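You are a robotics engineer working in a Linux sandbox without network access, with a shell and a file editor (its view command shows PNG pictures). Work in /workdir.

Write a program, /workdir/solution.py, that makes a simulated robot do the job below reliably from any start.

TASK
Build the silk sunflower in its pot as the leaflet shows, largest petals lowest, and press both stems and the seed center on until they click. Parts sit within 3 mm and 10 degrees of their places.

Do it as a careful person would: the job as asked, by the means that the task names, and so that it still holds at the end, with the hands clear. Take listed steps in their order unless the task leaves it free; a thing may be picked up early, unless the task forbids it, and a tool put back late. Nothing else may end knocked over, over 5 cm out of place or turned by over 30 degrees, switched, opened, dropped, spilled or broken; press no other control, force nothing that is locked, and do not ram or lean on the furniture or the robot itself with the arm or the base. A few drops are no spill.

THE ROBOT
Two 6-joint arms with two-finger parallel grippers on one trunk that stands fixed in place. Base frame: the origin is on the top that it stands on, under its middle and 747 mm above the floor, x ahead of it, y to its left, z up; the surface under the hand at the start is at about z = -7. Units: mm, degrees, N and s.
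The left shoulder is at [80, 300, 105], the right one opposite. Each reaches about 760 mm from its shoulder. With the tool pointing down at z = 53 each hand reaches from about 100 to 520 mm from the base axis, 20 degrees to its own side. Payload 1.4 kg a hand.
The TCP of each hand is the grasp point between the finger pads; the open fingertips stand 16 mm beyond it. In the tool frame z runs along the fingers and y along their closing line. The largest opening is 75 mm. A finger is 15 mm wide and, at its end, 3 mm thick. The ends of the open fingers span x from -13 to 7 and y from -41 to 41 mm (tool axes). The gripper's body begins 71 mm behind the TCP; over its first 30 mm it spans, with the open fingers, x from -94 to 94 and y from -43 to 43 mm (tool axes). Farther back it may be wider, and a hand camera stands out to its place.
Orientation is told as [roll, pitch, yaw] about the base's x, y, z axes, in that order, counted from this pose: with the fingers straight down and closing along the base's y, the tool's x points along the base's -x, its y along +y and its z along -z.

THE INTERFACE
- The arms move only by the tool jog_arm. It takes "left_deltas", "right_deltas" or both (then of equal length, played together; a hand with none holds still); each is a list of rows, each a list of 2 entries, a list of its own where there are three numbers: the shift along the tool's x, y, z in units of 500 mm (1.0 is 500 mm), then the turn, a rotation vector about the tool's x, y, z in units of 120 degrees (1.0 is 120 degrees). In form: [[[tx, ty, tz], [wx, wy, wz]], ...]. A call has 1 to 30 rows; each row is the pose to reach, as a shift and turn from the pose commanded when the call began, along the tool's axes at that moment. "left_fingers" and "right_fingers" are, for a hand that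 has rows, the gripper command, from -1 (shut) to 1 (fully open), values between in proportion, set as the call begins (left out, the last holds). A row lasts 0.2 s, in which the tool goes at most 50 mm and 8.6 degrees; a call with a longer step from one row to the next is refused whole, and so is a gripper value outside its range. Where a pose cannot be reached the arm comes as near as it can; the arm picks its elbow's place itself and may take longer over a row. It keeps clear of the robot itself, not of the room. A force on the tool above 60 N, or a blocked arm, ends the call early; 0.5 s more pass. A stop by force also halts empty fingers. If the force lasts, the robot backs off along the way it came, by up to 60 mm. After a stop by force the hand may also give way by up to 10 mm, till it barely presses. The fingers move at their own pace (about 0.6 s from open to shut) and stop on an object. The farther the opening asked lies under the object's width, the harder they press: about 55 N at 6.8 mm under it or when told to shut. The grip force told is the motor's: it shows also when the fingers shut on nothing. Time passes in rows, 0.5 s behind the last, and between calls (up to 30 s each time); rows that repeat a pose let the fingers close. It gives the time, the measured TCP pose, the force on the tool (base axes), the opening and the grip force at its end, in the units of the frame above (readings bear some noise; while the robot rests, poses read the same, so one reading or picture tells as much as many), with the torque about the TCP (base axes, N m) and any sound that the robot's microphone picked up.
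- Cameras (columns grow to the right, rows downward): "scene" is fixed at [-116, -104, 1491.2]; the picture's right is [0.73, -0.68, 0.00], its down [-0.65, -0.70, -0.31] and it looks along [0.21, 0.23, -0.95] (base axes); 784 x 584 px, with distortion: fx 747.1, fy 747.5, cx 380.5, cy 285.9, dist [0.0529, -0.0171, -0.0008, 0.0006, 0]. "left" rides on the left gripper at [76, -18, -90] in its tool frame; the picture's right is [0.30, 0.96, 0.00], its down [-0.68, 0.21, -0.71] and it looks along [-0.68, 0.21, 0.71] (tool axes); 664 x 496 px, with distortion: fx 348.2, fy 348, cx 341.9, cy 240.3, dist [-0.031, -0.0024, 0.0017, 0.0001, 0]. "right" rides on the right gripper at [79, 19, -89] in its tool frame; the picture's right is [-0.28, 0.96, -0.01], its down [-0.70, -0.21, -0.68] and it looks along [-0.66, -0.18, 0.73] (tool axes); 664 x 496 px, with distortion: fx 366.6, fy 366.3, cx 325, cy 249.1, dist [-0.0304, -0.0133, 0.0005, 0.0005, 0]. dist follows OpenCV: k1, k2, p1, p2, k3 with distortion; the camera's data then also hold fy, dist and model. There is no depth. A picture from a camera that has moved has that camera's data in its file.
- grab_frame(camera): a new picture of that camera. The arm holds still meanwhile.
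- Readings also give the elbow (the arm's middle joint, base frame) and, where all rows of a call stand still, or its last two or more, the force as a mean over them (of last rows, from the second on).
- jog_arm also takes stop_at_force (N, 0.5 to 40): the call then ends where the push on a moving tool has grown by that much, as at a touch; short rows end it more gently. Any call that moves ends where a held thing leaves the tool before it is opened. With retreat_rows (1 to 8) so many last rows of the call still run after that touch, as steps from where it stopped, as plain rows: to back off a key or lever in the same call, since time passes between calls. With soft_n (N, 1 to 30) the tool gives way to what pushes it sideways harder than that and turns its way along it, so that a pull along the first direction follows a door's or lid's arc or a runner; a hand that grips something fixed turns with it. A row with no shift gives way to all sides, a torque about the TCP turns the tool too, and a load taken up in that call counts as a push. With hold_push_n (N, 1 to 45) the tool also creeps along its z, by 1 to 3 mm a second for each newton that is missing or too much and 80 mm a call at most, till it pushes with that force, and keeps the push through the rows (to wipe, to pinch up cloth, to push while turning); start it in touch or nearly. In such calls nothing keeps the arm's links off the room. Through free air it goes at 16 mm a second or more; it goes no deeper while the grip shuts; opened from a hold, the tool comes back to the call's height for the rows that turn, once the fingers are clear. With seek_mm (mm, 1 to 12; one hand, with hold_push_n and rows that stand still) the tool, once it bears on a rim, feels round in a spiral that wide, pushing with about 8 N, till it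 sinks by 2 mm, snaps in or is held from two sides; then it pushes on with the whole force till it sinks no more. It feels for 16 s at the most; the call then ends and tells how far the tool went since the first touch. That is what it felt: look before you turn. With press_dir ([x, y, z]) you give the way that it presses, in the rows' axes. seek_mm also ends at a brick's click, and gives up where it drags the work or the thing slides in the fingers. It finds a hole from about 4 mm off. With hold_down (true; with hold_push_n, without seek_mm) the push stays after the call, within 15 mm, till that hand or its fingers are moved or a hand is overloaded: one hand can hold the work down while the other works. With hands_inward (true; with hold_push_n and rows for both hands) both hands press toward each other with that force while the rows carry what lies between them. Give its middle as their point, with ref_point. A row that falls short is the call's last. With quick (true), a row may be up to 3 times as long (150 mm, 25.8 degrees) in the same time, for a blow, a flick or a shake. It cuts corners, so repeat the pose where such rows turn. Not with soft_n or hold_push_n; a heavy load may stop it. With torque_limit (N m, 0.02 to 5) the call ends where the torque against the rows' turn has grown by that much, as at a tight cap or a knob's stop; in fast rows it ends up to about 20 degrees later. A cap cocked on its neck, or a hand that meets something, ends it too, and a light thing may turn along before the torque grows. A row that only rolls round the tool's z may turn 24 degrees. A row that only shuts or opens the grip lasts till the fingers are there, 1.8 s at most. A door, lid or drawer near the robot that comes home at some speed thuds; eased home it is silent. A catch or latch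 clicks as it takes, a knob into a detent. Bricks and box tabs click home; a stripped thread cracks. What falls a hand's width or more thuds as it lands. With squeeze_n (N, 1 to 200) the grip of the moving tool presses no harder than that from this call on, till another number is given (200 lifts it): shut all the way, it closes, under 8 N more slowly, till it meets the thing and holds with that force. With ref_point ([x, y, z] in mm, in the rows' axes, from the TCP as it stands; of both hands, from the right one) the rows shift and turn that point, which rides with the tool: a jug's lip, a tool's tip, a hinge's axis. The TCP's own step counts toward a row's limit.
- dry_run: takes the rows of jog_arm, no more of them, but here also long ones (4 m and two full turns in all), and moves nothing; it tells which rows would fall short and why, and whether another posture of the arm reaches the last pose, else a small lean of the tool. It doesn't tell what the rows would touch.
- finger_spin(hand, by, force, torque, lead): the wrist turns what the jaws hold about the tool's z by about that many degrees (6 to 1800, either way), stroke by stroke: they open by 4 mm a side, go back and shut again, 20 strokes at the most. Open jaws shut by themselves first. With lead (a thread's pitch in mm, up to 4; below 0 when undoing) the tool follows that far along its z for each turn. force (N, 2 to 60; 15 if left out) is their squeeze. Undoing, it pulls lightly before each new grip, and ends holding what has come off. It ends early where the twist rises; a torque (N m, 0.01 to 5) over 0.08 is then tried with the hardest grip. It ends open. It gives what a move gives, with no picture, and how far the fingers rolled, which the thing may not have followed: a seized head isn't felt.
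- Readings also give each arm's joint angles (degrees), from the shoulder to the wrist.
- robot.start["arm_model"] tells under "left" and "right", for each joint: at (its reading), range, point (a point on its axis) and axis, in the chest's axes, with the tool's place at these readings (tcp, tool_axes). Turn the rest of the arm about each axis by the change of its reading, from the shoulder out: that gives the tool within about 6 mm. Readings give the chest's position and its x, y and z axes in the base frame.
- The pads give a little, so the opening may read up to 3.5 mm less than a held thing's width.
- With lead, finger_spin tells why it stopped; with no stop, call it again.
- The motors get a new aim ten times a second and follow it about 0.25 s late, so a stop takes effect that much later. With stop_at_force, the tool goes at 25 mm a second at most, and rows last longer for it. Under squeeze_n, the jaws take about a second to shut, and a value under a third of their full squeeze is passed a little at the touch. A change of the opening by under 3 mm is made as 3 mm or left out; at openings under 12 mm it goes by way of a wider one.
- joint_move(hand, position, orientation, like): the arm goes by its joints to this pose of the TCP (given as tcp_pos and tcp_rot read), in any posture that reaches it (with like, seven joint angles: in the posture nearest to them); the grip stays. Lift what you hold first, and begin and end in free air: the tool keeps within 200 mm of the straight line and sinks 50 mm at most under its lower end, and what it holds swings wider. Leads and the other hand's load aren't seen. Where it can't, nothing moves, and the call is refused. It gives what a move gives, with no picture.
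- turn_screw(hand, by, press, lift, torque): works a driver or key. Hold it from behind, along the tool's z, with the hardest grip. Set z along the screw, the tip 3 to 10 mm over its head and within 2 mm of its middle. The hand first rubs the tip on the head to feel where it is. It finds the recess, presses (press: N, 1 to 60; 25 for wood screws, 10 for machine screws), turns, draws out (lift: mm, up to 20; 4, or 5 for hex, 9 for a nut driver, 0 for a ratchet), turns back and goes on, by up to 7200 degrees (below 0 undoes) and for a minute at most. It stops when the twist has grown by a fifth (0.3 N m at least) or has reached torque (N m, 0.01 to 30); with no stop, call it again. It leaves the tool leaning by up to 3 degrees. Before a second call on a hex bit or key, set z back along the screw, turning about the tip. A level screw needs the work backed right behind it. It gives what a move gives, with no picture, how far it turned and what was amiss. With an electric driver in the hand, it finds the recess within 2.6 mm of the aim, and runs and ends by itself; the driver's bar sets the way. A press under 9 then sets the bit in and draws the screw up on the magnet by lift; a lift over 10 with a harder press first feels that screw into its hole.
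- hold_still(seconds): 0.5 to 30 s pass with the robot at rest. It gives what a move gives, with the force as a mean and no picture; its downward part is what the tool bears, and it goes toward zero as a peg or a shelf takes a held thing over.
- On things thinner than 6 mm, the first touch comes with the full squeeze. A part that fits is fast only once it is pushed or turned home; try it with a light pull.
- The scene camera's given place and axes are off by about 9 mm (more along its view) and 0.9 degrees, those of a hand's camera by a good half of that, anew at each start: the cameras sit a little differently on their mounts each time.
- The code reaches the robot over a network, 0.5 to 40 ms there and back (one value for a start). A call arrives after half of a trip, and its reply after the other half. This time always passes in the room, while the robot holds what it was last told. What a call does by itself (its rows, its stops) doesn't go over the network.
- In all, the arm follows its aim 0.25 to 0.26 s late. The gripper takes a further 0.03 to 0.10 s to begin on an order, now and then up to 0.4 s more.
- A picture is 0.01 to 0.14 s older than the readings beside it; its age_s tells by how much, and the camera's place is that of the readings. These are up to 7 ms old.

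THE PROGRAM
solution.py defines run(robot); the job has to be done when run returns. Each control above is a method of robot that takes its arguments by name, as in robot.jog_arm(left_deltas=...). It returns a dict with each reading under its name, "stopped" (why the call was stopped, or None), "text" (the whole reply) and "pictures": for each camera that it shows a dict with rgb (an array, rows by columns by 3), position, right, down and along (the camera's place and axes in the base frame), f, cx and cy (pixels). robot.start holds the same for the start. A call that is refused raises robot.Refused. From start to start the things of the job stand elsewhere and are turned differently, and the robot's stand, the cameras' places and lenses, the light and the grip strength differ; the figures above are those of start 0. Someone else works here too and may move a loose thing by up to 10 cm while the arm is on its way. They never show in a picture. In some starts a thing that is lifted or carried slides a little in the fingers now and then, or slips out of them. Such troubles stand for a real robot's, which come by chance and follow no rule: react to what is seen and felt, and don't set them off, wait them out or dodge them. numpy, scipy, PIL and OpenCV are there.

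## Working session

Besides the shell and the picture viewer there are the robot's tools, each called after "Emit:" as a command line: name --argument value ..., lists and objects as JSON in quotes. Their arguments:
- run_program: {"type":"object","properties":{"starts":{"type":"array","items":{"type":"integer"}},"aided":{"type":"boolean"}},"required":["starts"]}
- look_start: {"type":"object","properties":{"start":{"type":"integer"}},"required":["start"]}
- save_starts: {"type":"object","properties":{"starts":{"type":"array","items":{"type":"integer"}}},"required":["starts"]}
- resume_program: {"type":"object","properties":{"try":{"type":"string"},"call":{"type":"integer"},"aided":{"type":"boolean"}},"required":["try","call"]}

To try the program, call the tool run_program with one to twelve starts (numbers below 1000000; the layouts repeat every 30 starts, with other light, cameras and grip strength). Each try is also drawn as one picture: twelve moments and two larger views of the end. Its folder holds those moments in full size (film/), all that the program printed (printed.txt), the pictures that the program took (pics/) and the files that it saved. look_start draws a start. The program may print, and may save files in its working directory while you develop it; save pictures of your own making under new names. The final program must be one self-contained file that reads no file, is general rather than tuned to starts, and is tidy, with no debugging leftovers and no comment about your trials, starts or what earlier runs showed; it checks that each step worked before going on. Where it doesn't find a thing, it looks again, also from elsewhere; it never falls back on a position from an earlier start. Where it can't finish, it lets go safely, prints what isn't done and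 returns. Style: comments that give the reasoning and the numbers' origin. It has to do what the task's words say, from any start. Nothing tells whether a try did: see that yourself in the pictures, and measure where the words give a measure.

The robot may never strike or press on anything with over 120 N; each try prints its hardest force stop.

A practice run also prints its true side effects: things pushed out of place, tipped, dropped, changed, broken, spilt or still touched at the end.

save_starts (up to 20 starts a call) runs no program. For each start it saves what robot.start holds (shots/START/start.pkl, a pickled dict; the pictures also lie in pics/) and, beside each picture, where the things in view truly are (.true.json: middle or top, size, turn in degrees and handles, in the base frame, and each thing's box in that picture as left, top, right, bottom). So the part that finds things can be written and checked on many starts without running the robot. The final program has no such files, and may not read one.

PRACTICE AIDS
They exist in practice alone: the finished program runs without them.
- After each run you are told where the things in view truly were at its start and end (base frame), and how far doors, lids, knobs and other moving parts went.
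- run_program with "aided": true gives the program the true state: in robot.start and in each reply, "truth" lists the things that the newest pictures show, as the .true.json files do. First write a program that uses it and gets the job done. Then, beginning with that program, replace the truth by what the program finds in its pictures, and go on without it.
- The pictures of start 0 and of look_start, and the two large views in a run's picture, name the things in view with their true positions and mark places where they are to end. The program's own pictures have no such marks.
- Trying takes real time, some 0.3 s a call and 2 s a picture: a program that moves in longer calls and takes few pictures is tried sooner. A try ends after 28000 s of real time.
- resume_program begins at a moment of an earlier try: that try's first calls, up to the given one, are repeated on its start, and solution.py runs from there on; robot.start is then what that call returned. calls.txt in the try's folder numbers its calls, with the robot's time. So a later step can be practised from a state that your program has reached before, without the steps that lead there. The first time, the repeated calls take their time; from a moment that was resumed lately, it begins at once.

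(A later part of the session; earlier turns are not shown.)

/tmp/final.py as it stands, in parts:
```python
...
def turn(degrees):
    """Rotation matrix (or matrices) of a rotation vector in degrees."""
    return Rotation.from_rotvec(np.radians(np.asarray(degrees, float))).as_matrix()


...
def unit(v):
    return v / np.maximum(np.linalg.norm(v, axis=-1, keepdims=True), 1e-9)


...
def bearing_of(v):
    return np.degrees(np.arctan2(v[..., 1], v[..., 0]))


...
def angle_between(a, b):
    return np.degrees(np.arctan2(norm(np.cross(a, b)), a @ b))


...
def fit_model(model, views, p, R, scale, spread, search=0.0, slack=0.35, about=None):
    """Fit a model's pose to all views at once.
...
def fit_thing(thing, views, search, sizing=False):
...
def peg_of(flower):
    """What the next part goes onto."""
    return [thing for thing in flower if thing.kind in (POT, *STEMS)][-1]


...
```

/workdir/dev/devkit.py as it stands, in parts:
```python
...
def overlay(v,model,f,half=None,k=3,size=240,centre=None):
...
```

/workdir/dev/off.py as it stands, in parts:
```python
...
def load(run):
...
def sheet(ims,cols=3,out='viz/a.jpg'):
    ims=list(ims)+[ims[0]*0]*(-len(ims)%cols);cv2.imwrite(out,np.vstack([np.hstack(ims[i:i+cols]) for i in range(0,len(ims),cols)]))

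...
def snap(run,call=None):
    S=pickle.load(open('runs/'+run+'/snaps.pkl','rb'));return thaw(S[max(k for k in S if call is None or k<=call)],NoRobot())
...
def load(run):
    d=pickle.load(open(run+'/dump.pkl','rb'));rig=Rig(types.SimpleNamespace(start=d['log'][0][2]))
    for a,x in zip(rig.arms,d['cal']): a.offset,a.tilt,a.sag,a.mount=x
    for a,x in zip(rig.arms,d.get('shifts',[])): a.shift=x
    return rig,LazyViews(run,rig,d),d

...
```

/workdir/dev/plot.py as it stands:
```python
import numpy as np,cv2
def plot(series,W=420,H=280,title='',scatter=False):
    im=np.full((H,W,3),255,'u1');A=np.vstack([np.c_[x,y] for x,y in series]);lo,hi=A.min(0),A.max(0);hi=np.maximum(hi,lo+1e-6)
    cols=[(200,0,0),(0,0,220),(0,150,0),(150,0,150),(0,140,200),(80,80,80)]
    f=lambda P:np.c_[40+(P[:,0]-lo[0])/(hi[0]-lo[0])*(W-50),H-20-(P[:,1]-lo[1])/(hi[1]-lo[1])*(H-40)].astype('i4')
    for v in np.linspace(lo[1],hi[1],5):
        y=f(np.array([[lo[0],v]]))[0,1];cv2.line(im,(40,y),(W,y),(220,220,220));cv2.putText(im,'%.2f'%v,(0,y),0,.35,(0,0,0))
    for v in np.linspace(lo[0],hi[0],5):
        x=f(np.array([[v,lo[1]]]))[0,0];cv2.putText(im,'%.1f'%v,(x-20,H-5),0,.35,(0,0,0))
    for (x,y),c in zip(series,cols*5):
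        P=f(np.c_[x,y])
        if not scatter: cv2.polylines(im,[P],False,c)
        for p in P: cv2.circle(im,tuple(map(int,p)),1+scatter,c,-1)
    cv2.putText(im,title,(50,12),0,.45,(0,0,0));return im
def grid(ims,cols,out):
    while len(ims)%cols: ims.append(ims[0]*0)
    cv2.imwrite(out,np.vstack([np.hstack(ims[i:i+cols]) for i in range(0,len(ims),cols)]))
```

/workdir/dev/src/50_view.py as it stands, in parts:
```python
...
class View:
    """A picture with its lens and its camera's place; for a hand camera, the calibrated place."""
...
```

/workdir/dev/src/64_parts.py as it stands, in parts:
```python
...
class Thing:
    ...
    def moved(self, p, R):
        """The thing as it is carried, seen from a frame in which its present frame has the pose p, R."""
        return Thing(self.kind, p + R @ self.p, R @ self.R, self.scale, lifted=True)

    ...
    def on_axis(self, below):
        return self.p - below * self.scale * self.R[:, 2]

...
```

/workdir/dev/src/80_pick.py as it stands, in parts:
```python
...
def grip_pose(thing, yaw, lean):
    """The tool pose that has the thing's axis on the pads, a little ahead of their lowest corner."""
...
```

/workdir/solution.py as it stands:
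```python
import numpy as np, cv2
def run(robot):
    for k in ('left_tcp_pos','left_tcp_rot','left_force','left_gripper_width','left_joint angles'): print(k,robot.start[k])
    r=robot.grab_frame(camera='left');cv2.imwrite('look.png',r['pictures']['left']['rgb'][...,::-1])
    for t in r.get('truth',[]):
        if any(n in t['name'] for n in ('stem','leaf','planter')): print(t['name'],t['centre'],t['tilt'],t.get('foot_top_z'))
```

View /workdir/runs/043_start93/look.png

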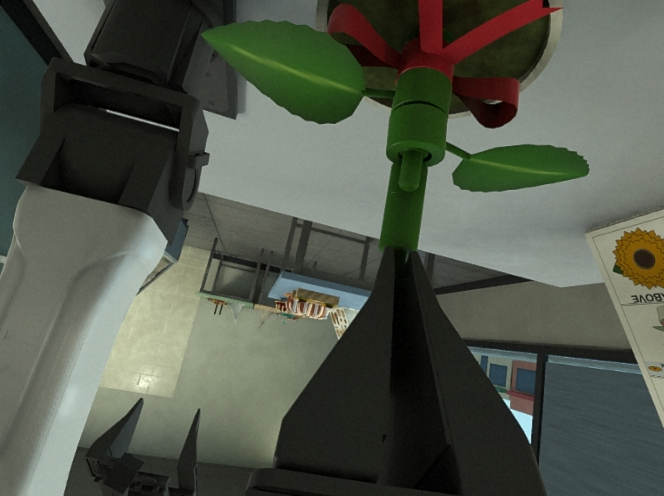

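```bash
cd /workdir && cp bak/final_041.py solution.py && cat dev/src/72_look.py dev/src/62_edges.py
```

```text
# ---------------------------------------------------------------------------------------------
# Close looks
# ---------------------------------------------------------------------------------------------
# A part in plain sight shows over 80 % of its edges, one on the flower over 50, a wrong place about 25.
GOOD_SHARE, FAIR_SHARE, POOR_SHARE = 0.6, 0.48, 0.28


class Missing(Trouble):
    """A thing is not where it was thought to be."""

    def __init__(self, thing):
        super().__init__("the %s is not where it was" % thing.kind.name)
        self.thing = thing


def in_frame(arm, local, margin):
    """Whether the hand's camera shows points of the tool frame, `margin` mm clear of the fingers."""
    eye, axes = arm.mount
    seen = (local - eye) @ axes
    shown = np.all(np.abs(seen[..., :2]) < [0.82, 0.61] * seen[..., 2:], -1)
    shown[shown] = ~behind_fingers(eye, local[shown], FULL_OPENING if arm.held is None else arm.width, margin)
    return shown


def view_posture(arm, middle, size, distance, elevation, before=(), without=(), also=None, backdrop=()):
    """A posture whose camera has a free sight of a point, from another side than the views `before`.

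    `size` is how far the sight has to be free to its sides and up and down; `also` are points
    that had better be in the picture too, `backdrop` solids that had better not lie behind the point.
    """
    rng, count, (eye, axes) = arm.rig.rng, 4000, arm.mount
    load, solids = arm.load(), arm.rig.solids(arm, without)
    # Nearest and farthest, in units of the distance; an unsteady posture is the last resort.
    for near, far, fussy in [(0.9, 2.2, True)] * 2 + [(0.7, 1.5, True), (0.7, 3.0, True)] * 2 + [(0.8, 3.5, False)] * 3:
        yaws = arm.heading(middle) + rng.uniform(-110, 110, count)
        R = tool_axes(yaws, rng.uniform(-15, 55, count))
        flat = rng.uniform([-0.8, -0.6], [0.8, 0.4], (count, 2))
        away = distance * rng.uniform(near, rng.uniform(1.0, far, count))
        p = middle - (R @ (eye + away[:, None] * unit(np.c_[flat, np.ones(count)]) @ axes.T)[..., None])[..., 0]
        q, room = arm.solve(p, R)
        places = p + R @ eye
        across = unit(np.cross(middle - places, UP))
        keys = middle + np.stack([a * size[0] * across + b * size[1] * UP
                                  for b in (0, 1, -1) for a in (0, 1, -1)], 1)
        local = (keys - p[:, None]) @ R
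        slope = np.degrees(np.arcsin(unit(places - middle)[:, 2]))
        score = (-3 * np.abs(away / distance - 0.9) - np.abs(slope - elevation) / 15 - norm(flat)
                 - np.abs(yaws - arm.heading(middle)) / 90 - norm((q - arm.q) * JOINT_STRIDE) / 500)
        if also is not None:
            score += 3 * in_frame(arm, (also - p[:, None]) @ R, 3.0).mean(1)
        if backdrop:
            beyond = middle + unit(middle - places)[:, None] * np.arange(20.0, 320, 15)[:, None]
            score -= 4 * (distance_to(backdrop, beyond).min(1) < 5)
        if before:
            apart = np.array([norm(unit(places - middle) - unit(view.place - middle)) for view in before]).min(0)
            score += 6 * np.minimum(apart, 0.8)
        fit = (room > 4) & (slope > 3) & (steady(arm.side, q, 0.25) | (not fussy))
        order = np.flatnonzero(fit & in_frame(arm, local, 3.0).all(1))
        order = order[np.argsort(-score[order])]
        for first in range(0, len(order), 40):
            chunk = order[first:first + 40]
            free = arm.gaps(q[chunk], arm.hand(FULL_OPENING if arm.held is None else 0.0)) > 16
            rays = unit(local[chunk] - eye)
            past = norm(np.cross(rays[:, :, None], load[:, :3] - eye)) - load[:, 3]
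            free &= np.all((past > 0) | (rays @ (load[:, :3] - eye).T < 0), (1, 2))
            shares = np.linspace(0.05, 0.95, 19)[:, None, None]
            sight = keys[chunk][:, None, :3] * (1 - shares) + places[chunk][:, None, None] * shares
            free &= distance_to(solids, sight).min((1, 2)) > 0
            if free.any():
                return q[chunk[free.argmax()]]
    raise Cramped("no place to look from")


def look_at(arm, *where, **more):
    arm.travel(view_posture(arm, *where, **more), FULL_OPENING if arm.held is None else None)
    return arm.look()


def fit_thing(thing, views, search, sizing=False):
    spread = [max(search / 3, 5.0)] * 2 + [12.0 if thing.kind in RINGS or thing.doubt else 5.0]
    spread += [thing.lean, thing.lean, 0, 0.02 * sizing]
    model, p, upright = thing.model.above(-thing.shown), thing.p, turn([0, 0, thing.facing])
    if thing.guide is not None:
        p, search = fit_model(thing.guide, views, p, upright, thing.scale, spread, search).p, 3.5
    tips = [thing.R] + [turn(18 * level(a)) @ upright for a in range(0, 360, 72)] if thing.lean > 3 else [upright]
    scales = np.arange(0.93, 1.09, 0.015) if sizing else [thing.scale]
    return max((fit_model(model, views, p, R, scale, spread, search) for R in tips for scale in scales),
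               key=lambda fit: sum(fit.shares))


def facing_in(thing, views, droop=0.0):
    """The turn about its axis (degrees) that best lays a leaf's or the bow's marks on its colour."""
    turns, marks = np.arange(-180.0, 180), thing.kind.marks
    axes = thing.R @ turn(np.multiply.outer(turns, UP)) @ turn([0, droop, 0])
    points = thing.p + thing.scale * marks[:, :3] @ axes.transpose(0, 2, 1)
    score = -0.02 * np.abs(turns)  # where little of it is in sight, it stays as it was thought to be
    for view in views:
        coloured = has_colour(colours_at(view, view.pixels(points)), view.arm.rig.grey[view.arm], thing.kind)
        score = score + ((coloured - 0.5) * view.shows(points) * marks[:, 3]).sum(1)
    return turns[np.argmax(ndimage.gaussian_filter1d(score, 2.5, mode="wrap"))]


def measure(arm, thing, count=2, sizing=False, earlier=()):
    """Look at a thing from `count` sides and put it where these and the `earlier` pictures show it.

    Pictures of the peg also take in the part that has just been put on it.
    """
    kind, beside, on_table = thing.kind, arm.rig.unchecked, thing in arm.rig.loose
    half = min(thing.shown + 8 * bool(beside), 60.0) / 2 if kind is not POT else 4.0
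    wide = max(45.0 if kind is POT else 26.0 if kind is SEED else 14.0, 0.7 * thing.doubt)
    distance = max(165.0 if kind is POT else 140.0, 2.4 * thing.doubt)
    elevation = 45.0 if kind not in STEMS else 38.0 if beside else 25.0
    marked, tried, good = (beside or [thing])[0], [], []
    greens = [solid for other in arm.rig.loose + arm.rig.flower + beside if other.kind in (LEAF, CALYX, UPPER)
              for solid in other.solids() if thing.guide is not None and norm(solid.place - thing.p[:2]) > 20]
    while len(good) < count:
        marks = None if marked.kind.marks is None else marked.p + marked.kind.marks[::5, :3] @ marked.R.T
        tried.append(look_at(arm, thing.on_axis(half), (wide, half + 3), distance, elevation,
                             [*earlier, *tried], [thing, *beside], marks, greens))
        reach = 8.0 + thing.doubt / 4 if good else max(thing.doubt, 18.0)
        fit = fit_thing(thing, [*earlier, *good, tried[-1]], reach, sizing)
        at_its_height = on_table or sizing or abs(fit.p[2] - thing.p[2]) < 9
        if fit.share > (GOOD_SHARE if on_table or thing.doubt else FAIR_SHARE) and at_its_height:
            good.append(tried[-1])
            for other in arm.rig.flower + beside if not on_table else []:  # the flower moves as one
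                other.p = other.p + (fit.p - thing.p) * (other is not thing)
            thing.p, thing.R, thing.scale = fit.p, fit.R, fit.scale
        elif len(tried) - len(good) == 3 or fit.share < POOR_SHARE and not good:
            raise Missing(thing)
    thing.views = [*earlier, *good]
    if thing.doubt:
        thing.doubt = 0.0
        measure(arm, thing)
    elif kind.marks is not None:
        thing.R = thing.R @ turn([0, 0, facing_in(thing, good)])


def find_flower(arm):
    """Someone may have moved the pot: look for its rim from farther off, till two pictures agree."""
    parts, views, found = arm.rig.flower + arm.rig.unchecked, [], []
    pot = parts[0]
    steps = np.arange(-105.0, 106, 35)
    places = [pot.p + [x, y, 0] for x in steps for y in steps if np.hypot(x, y) < pot.doubt + 15]
    for _ in range(4):
        views.append(look_at(arm, pot.p, (75.0, 7.0), 270.0, 40.0, views, parts))
        fit = max((fit_model(pot.model, views[-1:], place, pot.R, pot.scale, [10, 10, 1.0, 0, 0, 0, 0.02], 24.0)
                   for place in places), key=lambda fit: fit.hits)
        for other in found:
            if norm(other.p - fit.p) < 14 and max(fit.share, other.share) > POOR_SHARE:
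                shift = at_height((fit.p + other.p) / 2 - pot.p, 0.0)
                for part in parts:
                    part.p, part.doubt = part.p + shift, 0.0
                return
        found.append(fit)
    arm.favour *= 0.4
    raise Trouble("the pot is not to be seen")
# ---------------------------------------------------------------------------------------------
# Measuring: a model's edges are drawn into the pictures and moved until they lie on real edges.
# ---------------------------------------------------------------------------------------------
# How much a colour looks like a kind of surface. Only differences across an edge are used, so
# the cameras' colour casts do not matter.
def green(c):
    return (2 * c[..., 1] - c[..., 0] - c[..., 2]) / (c.sum(-1) + 30) * 2


def pure_green(c):
    return (c[..., 1] - c[..., 0]) / (c.sum(-1) + 30) * 4


def red(c):
    return (c[..., 0] - c[..., 1]) / (c.sum(-1) + 30) * 2


def dark(c):
    return -np.log(c.sum(-1) + 30)


class Edges:
    """Points on a model's edges, with a direction that points outward in the picture.

    `tint` tells what the inner side should look like; None stands for any change of colour.
    """

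    def __init__(self, points, tangents, outward, tint):
        self.points, self.tangents, self.outward, self.tint = points, tangents, outward, tint

    def keep(self, chosen):
        return Edges(self.points[chosen], self.tangents[chosen], self.outward[chosen], self.tint)

    def drawn(self, view, p, R):
        """Pixels and their outward normals."""
        points = p + self.points @ R.T
        pixels = view.pixels(points)
        normals = unit(view.pixels(points + 0.2 * self.tangents @ R.T) - pixels)[:, ::-1] * [1, -1]
        side = ((view.pixels(points + 0.2 * self.outward @ R.T) - pixels) * normals).sum(1, keepdims=True)
        return pixels, normals * np.where(side < 0, -1, 1)


def colours_at(view, pixels):
    flat = pixels.reshape(len(pixels), -1, 2).astype(np.float32)
    return cv2.remap(view.smooth, flat, None, cv2.INTER_LINEAR,
                     borderMode=cv2.BORDER_REPLICATE).reshape(pixels.shape[:-1] + (3,))


def edge_strength(view, pixels, normals, tint):
    """From 0 to 1: how clear an edge of the right kind runs through these pixels."""
    inner, before, behind, outer = (colours_at(view, pixels + k * normals) for k in (-2.0, -0.8, 0.8, 2.0))
    step = norm(before - behind) / np.sqrt(before.mean(-1) + behind.mean(-1) + 30)
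    strength = step / (step + 1.0)
    if tint is not None:
        strength = strength * np.clip((tint(inner) - tint(outer)) / 0.08, 0, 1)
    return strength * view.inside(pixels, 3)


def best_shift(view, drawn, reach):
    """The shift of the whole drawing (pixels) that puts most of it on edges."""
    best = np.zeros(2)
    for spacing, count in ((2.0, int(reach / 2) + 1), (0.7, 3)):
        steps = np.arange(-count, count + 1) * spacing
        shifts = best + np.stack(np.meshgrid(steps, steps), -1).reshape(-1, 2)
        score = sum(edge_strength(view, pixels[::2, None] + shifts, normals[::2, None], tint).sum(0)
                    for pixels, normals, tint in drawn)
        best = shifts[np.argmax(score * (1 - 0.1 * (norm(shifts) / reach) ** 2))]
    return best


def nearest_edges(view, pixels, normals, tint, reach):
    """For each point: the way along its normal to the edge (pixels), and that edge's strength."""
    steps = np.arange(-reach - 0.5, reach + 0.6, 0.5)
    spots = pixels[:, None] + steps[:, None] * normals[:, None]
    along = normals[:, None, ::-1] * [1, -1]
    strength = np.mean([edge_strength(view, spots + k * along, normals[:, None], tint) for k in (-1, 0, 1)], 0)
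    peaks = strength[:, 1:-1] * (strength[:, 1:-1] >= np.maximum(strength[:, :-2], strength[:, 2:]))
    peak = (peaks * (1 - 0.3 * (steps[1:-1] / reach) ** 2)).argmax(1)
    a, b, c = (strength[np.arange(len(peak)), peak + k] for k in range(3))
    fine = np.clip(0.5 * (a - c) / np.minimum(a - 2 * b + c, -1e-6), -1, 1)
    return steps[peak + 1] + 0.5 * fine, peaks[np.arange(len(peak)), peak]


class Fit:
    """Where a model was found: place, axes and size, and the share and number of its edge points seen."""

    def __init__(self, p, R, scale, shares=(0.0,), hits=0):
        self.p, self.R, self.scale, self.shares, self.hits = p, R, scale, shares, hits
        self.share = min(shares)


def fit_model(model, views, p, R, scale, spread, search=0.0, slack=0.35, about=None):
    """Fit a model's pose to all views at once.

    `spread` is how far the guess may be off: three shifts (mm), three turns about its own axes
    (degrees), and the scale. `about` gives another pivot for the turns and other axes for the shifts.
    `search` (mm) first slides the drawing over each picture.
    `slack` (mm) is how far each picture may be off on its own, for the play in the gears.
    """
    pivot, axes = about or (p, np.eye(3))

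    def pose(x):
        turned = R @ turn(x[3:6])
        return pivot + axes @ x[:3] + turned @ R.T @ (p - pivot), turned * (scale + x[6])

    # Behind the pose come, for each view: its shift, and how much blur swells or shrinks things.
    zooms = [view.zoom(p) for view in views]
    slacks = [slack * zoom * (1 if view.steady else 5) + 1e-3 for view, zoom in zip(views, zooms)]
    spreads = np.r_[np.maximum(spread, 1e-4), np.ravel([[each, each, 0.3, 0.3] for each in slacks])]
    x = np.zeros(len(spreads))
    for reach in (4.0, 3.0, 2.0, 2.0, 1.5):
        rows, misfits, weights, shares, hits = [], [], [], [], 0
        here = pose(x)
        for k, view in enumerate(views):
            groups = [edges.keep(view.shows(here[0] + edges.points @ here[1].T))
                      for edges in model.edges(np.linalg.solve(here[1], view.place - here[0]))]
            groups = [edges for edges in groups if len(edges.points)]
            drawn = [(*edges.drawn(view, *here), edges.tint) for edges in groups]
            own = slice(7 + 4 * k, 11 + 4 * k)
            shift = best_shift(view, drawn, search * zooms[k]) if search and drawn else x[own][:2]
            seen = []
            for edges, (pixels, normals, tint) in zip(groups, drawn):
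                way, strength = nearest_edges(view, pixels + shift, normals, tint, reach)
                slope = np.zeros((len(way), len(x)))
                for i in range(7):
                    nudged = pose(x + 1e-3 * np.eye(len(x))[i])
                    moved = view.pixels(nudged[0] + edges.points @ nudged[1].T) - pixels
                    slope[:, i] = (moved * normals).sum(1) * 1e3
                slope[:, own] = np.c_[normals, np.tile([tint is dark, tint is not dark], (len(way), 1))]
                misfit = way + normals @ shift - slope[:, own] @ x[own]
                rows.append(slope)
                misfits.append(misfit)
                weights.append(np.clip((strength - 0.15) / 0.35, 0, 1))
                seen.append((strength > 0.25) & (np.abs(misfit) < 0.9))
            shares.append(sum(map(np.sum, seen)) / max(sum(map(len, seen)), 30))
            hits += sum(map(np.sum, seen))
        if not rows:
            return Fit(p, R, scale)
        slope, misfit, weight = np.vstack(rows), np.concatenate(misfits), np.concatenate(weights)
        change, tolerance = np.zeros(len(x)), np.geomspace(30 if search else reach, 0.35 * reach, 6)
        for limit in tolerance:
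            # Neighbouring points share their errors, so each counts as good to about a pixel.
            w = weight / (1 + ((misfit - slope @ change) / limit) ** 2) ** 2
            normal = slope.T @ (w[:, None] * slope) + np.diag(spreads ** -2.0)
            change = np.linalg.solve(normal, slope.T @ (w * misfit) - x / spreads ** 2)
        x, search = x + change, 0.0
    DEBUG.update(fitx=x)
    return Fit(pose(x)[0], R @ turn(x[3:6]), scale + x[6], shares, hits)


class Round:
    """A turned part: its profile as (radius, height) from the middle of its top, downward."""

    def __init__(self, profile, tint, rims=(), lowest=-np.inf, spacing=1.0):
        self.profile, self.tint, self.spacing = np.array(profile, float), tint, spacing
        self.rims = rims  # circles on its top: radius, height, tint of the inner side, arc (degrees)
        self.lowest = lowest  # the outline is not looked for below this height

    def above(self, lowest):
        return Round(self.profile, self.tint, self.rims, max(lowest, self.lowest), self.spacing)

    def covers(self, eye, points):
        """Whether the lines from the eye through the points meet the part."""
        tall = np.diff(self.profile[:, 1]) < 0
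        (r0, z0), (r1, z1) = self.profile[:-1][tall].T, self.profile[1:][tall].T
        rays = points - eye
        run = rays[:, None, :2] / np.where(np.abs(rays[:, 2]) < 1e-3, 1e-3, rays[:, 2])[:, None, None]
        start, change = eye[:2] + run * (z0 - eye[2])[:, None], run * (z1 - z0)[:, None]
        a, b = (change ** 2).sum(2) - (r1 - r0) ** 2, (start * change).sum(2) - r0 * (r1 - r0)
        c, u = (start ** 2).sum(2) - r0 ** 2, np.clip(-b / np.maximum(a, 1e-9), 0, 1)
        return (np.minimum(np.minimum(c, a + 2 * b + c), (a * u + 2 * b) * u + c) < 0).any(1)

    def circle(self, eye, radius, z, arc=(0, 180)):
        angles = np.linspace(-180, 180, max(int(6.3 * radius / self.spacing), 30), endpoint=False)
        angles = angles[(np.abs(angles) >= arc[0]) & (np.abs(angles) <= arc[1])] + bearing_of(eye)
        return radius * level(angles) + z * UP, level(angles + 90), level(angles)

    def edges(self, eye):
        parts = [self.circle(eye, r, z)[:2] for r, z in self.profile]
        for (r0, z0), (r1, z1) in zip(self.profile, self.profile[1:]):
            if z0 - z1 > 3:
                cosine = (r0 + (r1 - r0) * (eye[2] - z0) / (z1 - z0)) / max(norm(eye[:2]), 1e-3)
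                shares = np.linspace(0, 1, int((z0 - z1) / self.spacing) + 2)[1:-1, None]
                for sign in (1, -1) if abs(cosine) < 1 else ():
                    out = level(bearing_of(eye) + sign * np.degrees(np.arccos(cosine)))
                    top, bottom = r0 * out + z0 * UP, r1 * out + z1 * UP
                    parts.append((top + shares * (bottom - top), np.tile(unit(bottom - top), (len(shares), 1))))
        points, tangents = (np.vstack(column) for column in zip(*parts))
        across = unit(np.cross(tangents, points - eye))
        one, other = self.covers(eye, points + 0.1 * across), self.covers(eye, points - 0.1 * across)
        outline = Edges(points, tangents, np.where(one[:, None], -across, across), self.tint)
        return ([outline.keep((one != other) & (points[:, 2] > self.lowest))]
                + [Edges(*self.circle(eye, r, z, arc), tint) for r, z, tint, arc in self.rims if eye[2] > z + 5])
```

```bash
cd /workdir && cat dev/src/64_parts.py
```

```text
# ---------------------------------------------------------------------------------------------
# The parts. Sizes were measured in close pictures and hold for a pot 100 mm wide; the whole kit
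# is scaled by one factor, which is measured on the pot. A part's frame has its origin in the
# middle of its top (of the collar or hub, where it has one).
# ---------------------------------------------------------------------------------------------
class Kind:
    def __init__(self, name, model, tall, length, body, width=0.0, depth=0.0, grips=None, marks=None,
                 hanging=None, lifted_model=None):
        self.name, self.model = name, model
        self.lifted_model = lifted_model or model  # what can be relied on in the fingers or on the flower
        self.tall = tall  # its top over the table, as it waits
        self.length = length  # from its top to its bottom, along its axis
        self.body = np.array(body, float)  # upright cylinders round it: x, y, radius, low, high
        self.hanging = np.array(hanging or body, float)  # the same once it is lifted: petals droop
        self.width, self.depth = width, depth  # where it is gripped: diameter, and fingertips below its top
        self.grips = grips  # how far (degrees) the closing line may be turned from its y; None if it is round
        self.marks = marks  # points on it and beside it that tell which way it faces
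        self.reach = (norm(self.body[:, :2]) + self.body[:, 2]).max()


def marks_along(points, aside):
    """Points on a part (weight 1) and beside it (weight -1), for both its mirror halves."""
    on = np.array(points, float)
    return np.vstack([np.c_[on, np.ones(len(on))], np.c_[on + aside, -np.ones(len(on))]])


ROUND, NEAR_SIDE, FAR_SIDE = (0, 180), (0, 65), (110, 180)
HUB_BODY = [0, 0, 12, -10, 0]


def sleeve(radius, bore, length, tint, sunk=0.0):
    """A collar or a hub; `sunk` is how far the mouth of its bore lies under its outer rim."""
    return Round([(radius, 0), (radius, -length)], tint,
                 [(bore, -sunk, dark, ROUND), (radius, 0, None, NEAR_SIDE)], spacing=0.7)


def petal_ring(size, tall, radius, *hanging):
    return Kind(size + " petal ring", sleeve(11.4, 4.1, 9.8, None, 0.2), tall, 10.0,
                [HUB_BODY, [0, 0, radius, -tall, -4]], 22.8, 7.0, hanging=[HUB_BODY, *hanging],
                lifted_model=sleeve(11.5, 4.1, 9.8, None, 0.6).above(-5))


POT = Kind("pot", Round([(50, 0), (50, -12)], None, [(46, 0, green, NEAR_SIDE), (45.7, -3, green, FAR_SIDE),
                                                     (10.1, -0.2, pure_green, ROUND)], -6, 2.0),
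           66.7, 66.7, [[0, 0, 50, -66.7, 0]])
# The stems are gripped just over their shoulders, so that they cannot slide up under the press.
LOWER = Kind("lower stem", Round([(2.5, 0), (3.8, -2), (3.8, -13.6), (5.65, -15.6), (5.65, -61), (8.5, -61),
                                  (8.5, -67), (4.7, -67), (4.7, -93), (3.2, -95.3)], green),
             101.0, 95.3, [[0, 0, 8.5, -95.3, 0]], 11.3, 58.0)
# With both leaves on, only its tip shows, green on green; the collar under it tells where that is.
TIP_AND_COLLAR = Round([*LOWER.model.profile[:3], (11.2, -13.6), (11.2, -28)], green,
                       [(6.05, -13.6, dark, NEAR_SIDE), (11.2, -13.6, None, NEAR_SIDE)], -22)
UPPER = Kind("upper stem", Round([(2.5, 0), (3.7, -2), (3.7, -54), (7.6, -54), (7.6, -90)], green),
             95.7, 90.0, [[0, 0, 7.6, -90, 0]], 7.4, 51.0)
# The bow's x runs along the loop that is on the right when its tails point at the viewer. It is
# gripped between the loops and well above the tails, in whose fork a fingertip would catch.
BOW_COLLAR = sleeve(11.2, 6.05, 14.95, red)
BOW = Kind("bow", BOW_COLLAR, 15.0, 15.0, [[0, -6, 45, -15, 0]], 22.4, 6.0, 20.0,
           np.vstack([marks_along([[s * (3 + 19 * u), -11 - 30 * u, -10 - 4.5 * u] for u in np.linspace(0.3, 0.9, 7)]
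                                  + [[s * x, 0, -8] for x in (15, 18, 42)], [side * 7, side * s * 6, 0])
                      for s in (1, -1) for side in (1, -1)]), lifted_model=BOW_COLLAR.above(-7))
LEAF = Kind("leaf", sleeve(11.2, 6.05, 14.95, green), 15.0, 15.0,
            [[0, 0, 12, -15, 0], [48, 0, 28, -15, 0], [75, 0, 17, -15, -4]],
            22.4, 11.0, 40.0,
            np.vstack([marks_along([[x, s * (y - 3), z] for x, y, z in ((35, 23, -5), (40, 25.5, -5), (46, 26.5, -5.5),
                                                                       (53, 25, -6.5), (60, 22, -7.5), (68, 17.5, -9),
                                                                       (75, 13, -11), (83, 7, -13))], [0, s * 6, 0])
                       for s in (1, -1)]))
CALYX = Kind("calyx", sleeve(11.4, 4.1, 9.8, None).above(-5), 9.8, 10.0, [HUB_BODY, [0, 0, 43, -10, -4]], 22.8, 7.0,
             hanging=[HUB_BODY, [0, 0, 43, -18, -4]])
LARGE = petal_ring("large", 12.6, 74, [0, 0, 40, -22, -4], [0, 0, 68, -50, -20])
MIDDLE = petal_ring("middle", 13.1, 63, [0, 0, 38, -22, -4], [0, 0, 58, -44, -16])
SMALL = petal_ring("small", 11.7, 50, [0, 0, 49, -26, -4])
SEED = Kind("seed center", Round([(15.3, 0), (21.2, -2), (24.4, -6.5), (24.7, -19.9)], dark, spacing=1.5),
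            20.0, 20.0, [[0, 0, 25, -20, 0]], 49.4, 15.0)
BLOCK = Kind("stem block", None, 34.0, 34.0, [[0, 0, 66, -34, 0]])
BLOCK_HALF, STEM_HOLES = np.array([62.0, 28.5, 17.0]), np.array([[33.4, 0, 0], [-33.4, 0, 0]])
STEMS, RINGS = (LOWER, UPPER), (LARGE, MIDDLE, SMALL)
# The leaflet's steps. Its pictures show the lower leaf 10 degrees from the bow's right loop and
# the upper leaf over the left loop.
ORDER = [POT, LOWER, BOW, LEAF, LEAF, UPPER, CALYX, LARGE, MIDDLE, SMALL, SEED]
LEAF_TURNS = (10.0, 180.0)
# How deep the parts that click go over their pegs, or the lower stem into the pot; and how far
# the stems' shoulders, on which the loose parts stack, lie under their tips.
CLICK_DEPTH = {LOWER: 28.3, UPPER: 14.0, SEED: 13.7}
SHOULDER = {LOWER: 61.0, UPPER: 53.4}


class Thing:
    """A part and where it is, in the base frame or in a tool frame."""

    def __init__(self, kind, p, R, scale, lifted=False):
        self.kind, self.p, self.R, self.scale = kind, p, R, scale
        self.body, self.model = (kind.hanging, kind.lifted_model) if lifted else (kind.body, kind.model)
        self.shown = kind.tall - 35.0 if kind in STEMS else kind.length + 1  # how much of it is in sight
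        self.lean = 1.5 if kind in STEMS + RINGS else 0.4  # how far off upright it may stand, degrees
        self.guide = None  # a coarse model by which it is found, if its own is easily mistaken
        self.views = []  # the pictures in which it was measured, until it is touched
        self.doubt = 0.0  # how far from here it has to be looked for, if it fell or was not seen, mm

    def moved(self, p, R):
        """The thing as it is carried, seen from a frame in which its present frame has the pose p, R."""
        return Thing(self.kind, p + R @ self.p, R @ self.R, self.scale, lifted=True)

    @property
    def facing(self):
        return bearing_of(self.R[:, 0])

    @property
    def middle(self):
        """The middle of its outline, on the base frame's floor."""
        return at_height(self.p + self.R[:, :2] @ self.kind.body[:, :2].mean(0), 0.0)

    def on_axis(self, below):
        return self.p - below * self.scale * self.R[:, 2]

    def solids(self):
        if self.kind is BLOCK:
            return [Box(self.on_axis(BLOCK_HALF[2]), self.R, BLOCK_HALF * self.scale + [3, 3, 0])]
        return [Post(self.p + self.R @ [x, y, 0], radius + self.doubt, self.p[2] + low, self.p[2] + high)
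                for x, y, radius, low, high in self.body * self.scale]

    def balls(self):
        balls = []
        for x, y, radius, low, high in self.body * self.scale:
            size = min(radius, 9.0)
            layers = np.linspace(low + size, high - size, int((high - low) / 12))
            for z in layers if high - low > 24 else [(low + high) / 2]:
                for out in np.arange(radius - size, -0.1, -2 * size):
                    balls += [[*(np.array([x, y, z]) + out * level(a)), size]
                              for a in np.linspace(0, 360, int(3 * out / size) + 1, endpoint=False)]
        balls = np.array(balls)
        return np.c_[self.p + balls[:, :3] @ self.R.T, balls[:, 3]]
```

```bash
cd /workdir && cat dev/src/50_view.py dev/src/70_rig.py; cat runs/041_start93/pics/619_left.json; sed -n 168,202p runs/042_start93/notes.txt
```

```text
# ---------------------------------------------------------------------------------------------
# Pictures
# ---------------------------------------------------------------------------------------------
# A whole finger and its carriage as faces n . (x, y from the pad, z) <= d, to tell what they hide.
FINGER_FACES = [np.array([[0, -1, 0, 0], [0, 0, 1, 15], [1, 0, 0.06, 6.8], [-0.8, 0, 0.6, 14], [0, 0.95, 0.3, 7.2]]),
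                np.array([[0, 0, 1, -62], [1, 0, 0, 15], [-1, 0, 0, 100]], float)]


def behind_fingers(eye, points, opening, margin=1.2):
    """Whether the fingers cut the lines from the eye to the points (all in the tool frame)."""
    hidden = np.zeros(points.shape[:-1], bool)
    for sign in (1, -1):
        for faces in FINGER_FACES:
            normals = faces[:, :3] * [1, sign, 1]
            closing = (points - eye) @ normals.T + 1e-9
            share = (faces[:, 3] + margin + faces[:, 1] * opening / 2 - normals @ eye) / closing
            enter, leave = np.where(closing < 0, share, 0).max(-1), np.where(closing > 0, share, 1).min(-1)
            hidden |= np.maximum(enter, 0) < np.minimum(leave, 1)
    return hidden


def camera_axes(picture):
    u, _, v = np.linalg.svd(np.array([picture["right"], picture["down"], picture["along"]], float).T)
    return u @ v


class View:
    """A picture with its lens and its camera's place; for a hand camera, the calibrated place."""

    def __init__(self, picture, arm=None):
        self.rgb = np.ascontiguousarray(picture["rgb"][..., :3], np.uint8)
        self.focal = np.array([picture["f"], picture.get("fy", picture["f"])], float)
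        self.centre = np.array([picture["cx"], picture["cy"]], float)
        self.dist = np.array(picture.get("dist", np.zeros(5)), float)
        self.place, self.axes = np.array(picture["position"], float), camera_axes(picture)
        self.arm, self.steady = arm, False
        if arm is not None:
            R = self.axes @ arm.told_mount[1].T
            self.reading = inverse(arm.side, self.place - R @ arm.told_mount[0], R)
            self.play, self.width, self.steady = arm.play.copy(), arm.width, steady(arm.side, self.reading)
            self.relocate()

    @cached_property
    def smooth(self):
        return cv2.GaussianBlur(self.rgb.astype(np.float32), (0, 0), 0.6)

    def relocate(self):
        arm = self.arm
        self.tool = p, R = arm.pose_at(arm.true_joints(self.reading, self.play))
        self.place, self.axes = p + R @ arm.mount[0], R @ arm.mount[1]

    def bend(self, xy):
        k1, k2, p1, p2, k3 = self.dist
        x, y = xy[..., 0], xy[..., 1]
        r2 = np.minimum(x * x + y * y, 2.5)  # the polynomial folds back far outside the picture
        k = 1 + r2 * (k1 + r2 * (k2 + r2 * k3))
        return np.stack([x * k + 2 * p1 * x * y + p2 * (r2 + 2 * x * x),
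                         y * k + 2 * p2 * x * y + p1 * (r2 + 2 * y * y)], -1)

    def pixels(self, points):
        c = (points - self.place) @ self.axes
        return self.bend(c[..., :2] / np.maximum(c[..., 2:], 1e-3 * norm(c)[..., None])) * self.focal + self.centre

    def flat(self, pixels):
        """Where a pinhole camera with unit focal length would show these pixels."""
        seen = (np.asarray(pixels, float) - self.centre) / self.focal
        xy = seen
        for _ in range(6):
            xy = xy + seen - self.bend(xy)
        return xy

    def inside(self, pixels, border=2):
        high = np.array(self.rgb.shape[1::-1]) - 1 - border
        return np.all((pixels >= border) & (pixels <= high), -1)

    def shows(self, points):
        """Whether points lie in the picture and are not hidden by this hand's fingers."""
        shown = self.inside(self.pixels(points), 5)
        if self.arm is not None:
            p, R = self.tool
            shown &= ~behind_fingers(self.arm.mount[0], (points - p) @ R, self.width)
        return shown

    def zoom(self, point):
        """Pixels per mm at a point."""
        return self.focal[0] / max((point - self.place) @ self.axes[:, 2], 1.0)




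class Rig:
    """Both arms and what is known of the table."""

    def __init__(self, robot):
        self.robot, self.rng = robot, np.random.default_rng(0)
        self.table, self.scale, self.sized = -7.0, 1.0, False  # until the pot is measured
        self.headroom = 0.0  # how high over the table the arms stay while things on it are unknown
        self.wall = 0.0  # how far to the left the room is known to be free
        self.fixed = {}  # solids to keep clear of, by name
        self.loose = []  # the things that wait on the table
        self.flower = []  # the pot and the parts on it, from the bottom up
        self.hints = []  # things that were glimpsed, to be looked at better when they are needed
        self.missed = []  # things that a close look did not show where they had been sighted
        self.places = [foot_of(side) for side in SIDES.values()]  # points known to be on the table
        self.grey = {}  # the table's colour by arm; None stands for the scene camera
        self.unchecked = []  # the part that has yet to be inspected: as it should sit, and as it was left
        self.fallen = set()  # kinds of parts that have slipped out of the fingers
        self.rounds = self.jams = self.corrections = 0  # of the present part
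        self.faults = []  # what could not be set right
        self.facing, self.planned = 0.0, False  # the bearing of the bow's right loop, and whether it is chosen
        self.clicks = 0  # push fits that were heard to click, and not to pop open again
        self.working = None
        self.arms = [Arm(self, name) for name in SIDES]

    @property
    def clicks_owed(self):
        """How many push fits are still open, up to and with the present part."""
        return sum(kind in CLICK_DEPTH for kind in ORDER[:len(self.flower) + 1]) - self.clicks

    def listen(self, reply):
        for sound in re.findall(r"\b(?:snap|click|pop)\b", reply["text"].partition("heard:")[2].partition("\n")[0]):
            self.clicks += -min(self.clicks, 1) if sound == "pop" else min(self.clicks_owed, 1)
        return reply

    def note(self, reply):
        for arm in self.arms:
            arm.note(reply)
        return self.listen(reply)

    def picture(self, camera):
        return self.listen(self.robot.grab_frame(camera=camera))["pictures"][camera]

    def other(self, arm):
        return self.arms[1 - self.arms.index(arm)]

    def retire(self, arm):
        if norm((arm.q - arm.rest) * JOINT_STRIDE) > 50:
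            self.working = arm
            arm.travel(arm.rest, margin=35)

    def use(self, arm):
        """One arm works at a time; the other one rests."""
        self.retire(self.other(arm))
        self.working = arm
        return arm

    def looker(self):
        """The arm that is to look at the flower: rather an empty one, and rather the one that is there."""
        return self.use(max(self.arms, key=lambda arm: (arm.favour * (1 if arm.held is None else 0.5),
                                                        arm is self.working)))

    def widen(self, wall):
        self.wall = max(self.wall, wall)
        for arm in self.arms:
            arm.choose_rest()

    def solids(self, arm=None, without=()):
        """What stands in an arm's way, or will once it is that arm's turn."""
        solids = STAND + list(self.fixed.values())
        if arm is not None:
            other = self.other(arm)
            middles, radii = other.balls(other.q if arm is self.working else other.rest)
            solids = solids + [Balls(middles, radii + 25 + arm.shyness)]
        things = self.loose + self.flower + self.unchecked
        return solids + [solid for thing in things if thing not in without for solid in thing.solids()]

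    def bounds(self, handled=()):
        """The table and the wall. A part that is handled tells best how low the table lies under it."""
        table = min([self.table + self.headroom] + [thing.p[2] - thing.kind.tall * thing.scale for thing in handled])
        return [Plane(UP, table), Plane([0, -1, 0], -self.wall)]

    def waiting(self, kind):
        return [thing for thing in self.loose if thing.kind is kind]
{"position": [142.1, -82.0, 206.2], "right": [0.9333, 0.3055, -0.1888], "down": [0.2309, -0.1078, 0.967], "along": [0.2752, -0.946, -0.1712], "f": 355.0, "cx": 351.3, "cy": 252.7, "fy": 355.5, "dist": [-0.0421, 0.0057, 0.0001, -0.0002, 0], "model": "radial", "age_s": 0.014}The leaf is on.
@515
      fit#111 [518] shares [0.5] moved [-1.43 -2.19 -0.16] turn [-0.9 -2.4  0. ] scale 0.990
      fit#112 [518] shares [1.] moved [ 0.18 -0.94 -0.33] turn [ 0.  -0.2  0. ] scale 0.990
      fit#113 [520] shares [0.51 0.53] moved [-0.25  3.87  1.61] turn [-0.7 -2.5  0. ] scale 0.990
      fit#114 [520] shares [0.97 1.  ] moved [0.06 0.07 0.07] turn [ 0.1 -0.1  0. ] scale 0.990
      fit#115 [522] shares [0.97] moved [ 1.37 -0.44  0.67] turn [-0.  -0.5  0. ] scale 0.990
      fit#116 [524] shares [0.96 0.98] moved [ 0.04 -0.25 -0.02] turn [-0.  -0.3  0. ] scale 0.990
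upper stem left score 6.2 lean 40 yaw 310
      fit#117 [526] shares [0.99] moved [ 0.15 -0.78  0.38] turn [ 0.1 -0.  -0. ] scale 0.990
      fit#118 [526] shares [0.99] moved [-0.   -0.77  1.07] turn [ 0.1 -0.1  0. ] scale 0.990
      fit#119 [557] shares [0.93] moved [0.59 0.46 0.62] turn [-0.3  0.3  0. ] scale 0.990
      fit#120 [557] shares [0.96] moved [0.76 0.6  0.6 ] turn [-0.4  0.4  0. ] scale 0.989
@557
      fit#121 [559] shares [0.52 0.55 0.51] moved [ 0.1  -0.22 -0.35] turn [-0.5 -2.5 -0. ] scale 0.990
      fit#122 [559] shares [0.97 1.   0.95] moved [ 0.12 -0.05 -0.  ] turn [-0.1 -0.4 -0. ] scale 0.990
      fit#123 [561] shares [0.98] moved [-0.12  0.1  -0.39] turn [-0.  -0.1 -0. ] scale 0.985
      fit#124 [561] shares [0.99] moved [-1.17  1.71 -0.8 ] turn [-1.4 -1.8 -0. ] scale 0.989
   entered (0, 0) [ 0.1 -0.3 -5.4] 592
   down [-0.2 -1.1  0.3] [ 1.4 -3.9  5.4] clicks 1 612
   press 4.0 [-0.6  4.4  0.4]
   press 7.0 [-0.2  1.2  5.5]
   press 10.0 [-0.2  1.3  8.9]
   press 13.0 [ 0.2  0.1 13.2]
   press 16.0 [ 0.2  4.3 13.2]
   press 19.0 [-0.6  2.7 16.5]
   press 24.0 [-0.3  3.  16.9]
   press 29.0 [-1.1  3.7 16.1]
   [624] ['heard: snap']
@627
      fit#125 [629] shares [1.] moved [ 0.38 -0.33 -0.28] turn [-0.1  0.2  0. ] scale 0.990
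      fit#126 [631] shares [1. 1.] moved [-0.73  0.54  0.03] turn [ 0.2  0.3 -0. ] scale 0.990
upper stem: 0.0 mm high, 0 degrees askew, leans 0 631
The upper stem is on.
@631
```

```bash
cd /workdir && cat >> dev/off.py <<'E'

def picview(run,n,arm,width):
    """a view from a run without a dump"""
    f='runs/%s/pics/%03d_%s'%(run,n,arm.name);arm.width=width;arm.play=np.zeros(6)
    v=View(dict(json.load(open(f+'.json')),rgb=cv2.imread(f+'.png')[...,::-1]),arm);v.call=n;return v
E
cat > /tmp/a.py <<'E'
from off import *
rig,V,d=load('runs/042_start93');a=rig.arms[0];r='041_start93'
S=snap('042_start93',557);peg=peg_of(S.flower);print('peg042',peg.p, 'held042',S.arms[0].held.p,S.arms[0].held.R[:,2])
vs=[picview(r,n,a,75) for n in (536,539)];f=fit_thing(peg,vs,18);print('peg041',f.p,f.shares)
f=fit_thing(peg,vs+[picview(r,583,a,6.3)],18);print('peg041+',f.p,f.shares)
up=[t for t in snap('042_start93',515).loose if t.kind is UPPER][0];print(up.p)
vs=[picview(r,n,a,75) for n in (541,543)];f=fit_thing(up,vs,18);print('upper',f.p,f.R[:,2],f.shares);up.p,up.R=f.p,f.R
v=picview(r,545,a,39);p,R=v.tool;lean=np.degrees(np.arccos(-R[2,2]));yaw=bearing_of(R[:,1])-90;print(lean,yaw)
p,R=grip_pose(up,yaw,lean);h=up.moved(-R.T@p,R.T);print('held0',h.p,h.R[:,2],h.on_axis(90))
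ims=[]
for n in (581,583,585,619,642):
    v=picview(r,n,a,6.3);p,R=v.tool;part=h.moved(p,R)
    pivot=part.on_axis(48);ray=unit(pivot-v.place);side=unit(np.cross(ray,part.R[:,2]))
    def fit_from(tip, turning, search,sc=0.01):
        tipped = turn(tip * R[:, 1])
        return fit_model(part.model, [v], pivot + tipped @ (part.p - pivot), tipped @ part.R, part.scale,[0.2, 3.0, 3.0, turning, turning, 0, sc], search, 0.0,(pivot, np.stack([ray, side, np.cross(side, ray)], 1)))
    for args in [(0,.4,4),(0,5,4)]+[(t,5,12) for t in (0,8,-8,18,-18)]:
        f=fit_from(*args);print(n,args,'share %.2f hits %d'%(f.share,f.hits),'end',R.T@(f.p-90*part.scale*f.R[:,2]-p),'ang %.1f'%angle_between(f.R[:,2],part.R[:,2]),'sc %.3f'%f.scale)
        if args[0]==0 and args[2]==4: ims.append(overlay(v,part.model,f,half=70,centre=part.on_axis(70),size=300))
sheet(ims,5)
E
PYTHONPATH=dev python3 /tmp/a.py
```

```text
Traceback (most recent call last):
  File "/tmp/a.py", line 1, in <module>
    from off import *
  File "/workdir/dev/off.py", line 4, in <module>
    for f in ['/workdir/dev/devkit.py']+sorted(glob.glob('/workdir/dev/src/[1-8]*.py')): exec(compile(open(f).read(),f,'exec'))
                                                                                         ~~~~^^^^^^^^^^^^^^^^^^^^^^^^^^^^^^^^^^
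  File "/workdir/dev/src/10_math.py", line 14, in <module>
    import cv2
ModuleNotFoundError: No module named 'cv2'
```

```bash
cd /workdir && PYTHONPATH=$PYTHONPATH:dev python3 /tmp/a.py
```

```text
peg042 [ 202.7  -192.81  124.08] held042 [-27.24   0.3  -22.58] [-0.64 -0.   -0.77]
peg041 [ 200.22 -194.84  122.64] [np.float64(1.0), np.float64(0.972972972972973)]
peg041+ [ 200.37 -194.47  122.89] [np.float64(1.0), np.float64(0.972972972972973), np.float64(1.0)]
[ 446.82 -103.75   86.89]
upper [ 449.94 -104.03   86.68] [-0.  0.  1.] [np.float64(0.9793103448275862), np.float64(0.8675496688741722)]
38.870256456625704 -49.578756255643285
held0 [-26.47   0.   -23.27] [-0.63  0.   -0.78] [29.45  0.   46.11]
581 (0, 0.4, 4) share 0.75 hits 79 end [28.85 -0.94 46.01] ang 0.1 sc 0.976
581 (0, 5, 4) share 0.75 hits 79 end [28.   -0.64 47.15] ang 2.2 sc 0.979
581 (0, 5, 12) share 0.96 hits 93 end [24.34 -0.23 46.29] ang 4.3 sc 0.979
581 (8, 5, 12) share 0.76 hits 78 end [29.43 -1.14 44.87] ang 1.8 sc 0.976
581 (-8, 5, 12) share 0.97 hits 96 end [23.61 -0.03 47.04] ang 5.9 sc 0.983
581 (18, 5, 12) share 0.51 hits 52 end [30.96 -1.22 41.32] ang 7.0 sc 0.980
581 (-18, 5, 12) share 0.87 hits 87 end [21.54  0.57 49.63] ang 11.0 sc 0.989
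583 (0, 0.4, 4) share 0.88 hits 85 end [26.03 -0.74 44.02] ang 0.1 sc 0.975
583 (0, 5, 4) share 0.85 hits 82 end [23.83 -0.09 46.84] ang 5.4 sc 0.981
583 (0, 5, 12) share 0.85 hits 82 end [23.83 -0.09 46.84] ang 5.4 sc 0.981
583 (8, 5, 12) share 0.87 hits 84 end [25.11 -0.46 45.21] ang 2.3 sc 0.977
583 (-8, 5, 12) share 0.85 hits 84 end [22.88  0.19 47.91] ang 7.6 sc 0.985
583 (18, 5, 12) share 0.94 hits 91 end [26.1  -0.76 43.99] ang 0.0 sc 0.974
583 (-18, 5, 12) share 0.85 hits 85 end [20.99  0.75 50.43] ang 12.5 sc 0.989
585 (0, 0.4, 4) share 0.94 hits 91 end [26.08 -0.75 44.05] ang 0.1 sc 0.974
585 (0, 5, 4) share 0.90 hits 88 end [24.22 -0.19 46.42] ang 4.6 sc 0.980
585 (0, 5, 12) share 0.90 hits 88 end [24.26 -0.19 46.42] ang 4.5 sc 0.979
585 (8, 5, 12) share 0.96 hits 93 end [25.19 -0.44 45.35] ang 2.4 sc 0.976
585 (-8, 5, 12) share 0.89 hits 88 end [23.4   0.04 47.36] ang 6.4 sc 0.983
585 (18, 5, 12) share 0.72 hits 72 end [28.64 -1.22 43.06] ang 3.2 sc 0.971
585 (-18, 5, 12) share 0.86 hits 87 end [21.41  0.59 49.93] ang 11.5 sc 0.988
619 (0, 0.4, 4) share 0.96 hits 93 end [26.09 -0.74 44.04] ang 0.2 sc 0.974
619 (0, 5, 4) share 0.96 hits 94 end [24.38 -0.15 46.6 ] ang 4.6 sc 0.978
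619 (0, 5, 12) share 0.96 hits 94 end [24.38 -0.15 46.61] ang 4.6 sc 0.978
619 (8, 5, 12) share 0.97 hits 94 end [25.53 -0.51 44.92] ang 1.6 sc 0.975
619 (-8, 5, 12) share 0.96 hits 95 end [23.7   0.04 47.36] ang 6.2 sc 0.981
619 (18, 5, 12) share 0.70 hits 72 end [30.09 -1.41 43.27] ang 4.2 sc 0.971
619 (-18, 5, 12) share 0.95 hits 96 end [22.14  0.51 49.48] ang 10.2 sc 0.985
642 (0, 0.4, 4) share 0.92 hits 90 end [26.11 -0.76 44.06] ang 0.2 sc 0.974
642 (0, 5, 4) share 0.92 hits 90 end [24.45 -0.18 46.46] ang 4.4 sc 0.978
642 (0, 5, 12) share 0.92 hits 90 end [24.45 -0.18 46.46] ang 4.4 sc 0.978
642 (8, 5, 12) share 0.93 hits 90 end [25.46 -0.5  45.01] ang 1.8 sc 0.976
642 (-8, 5, 12) share 0.94 hits 93 end [23.11  0.2  48.47] ang 8.0 sc 0.982
642 (18, 5, 12) share 0.75 hits 75 end [28.69 -1.25 42.93] ang 3.4 sc 0.971
642 (-18, 5, 12) share 0.93 hits 95 end [22.22  0.48 49.57] ang 10.2 sc 0.985
```

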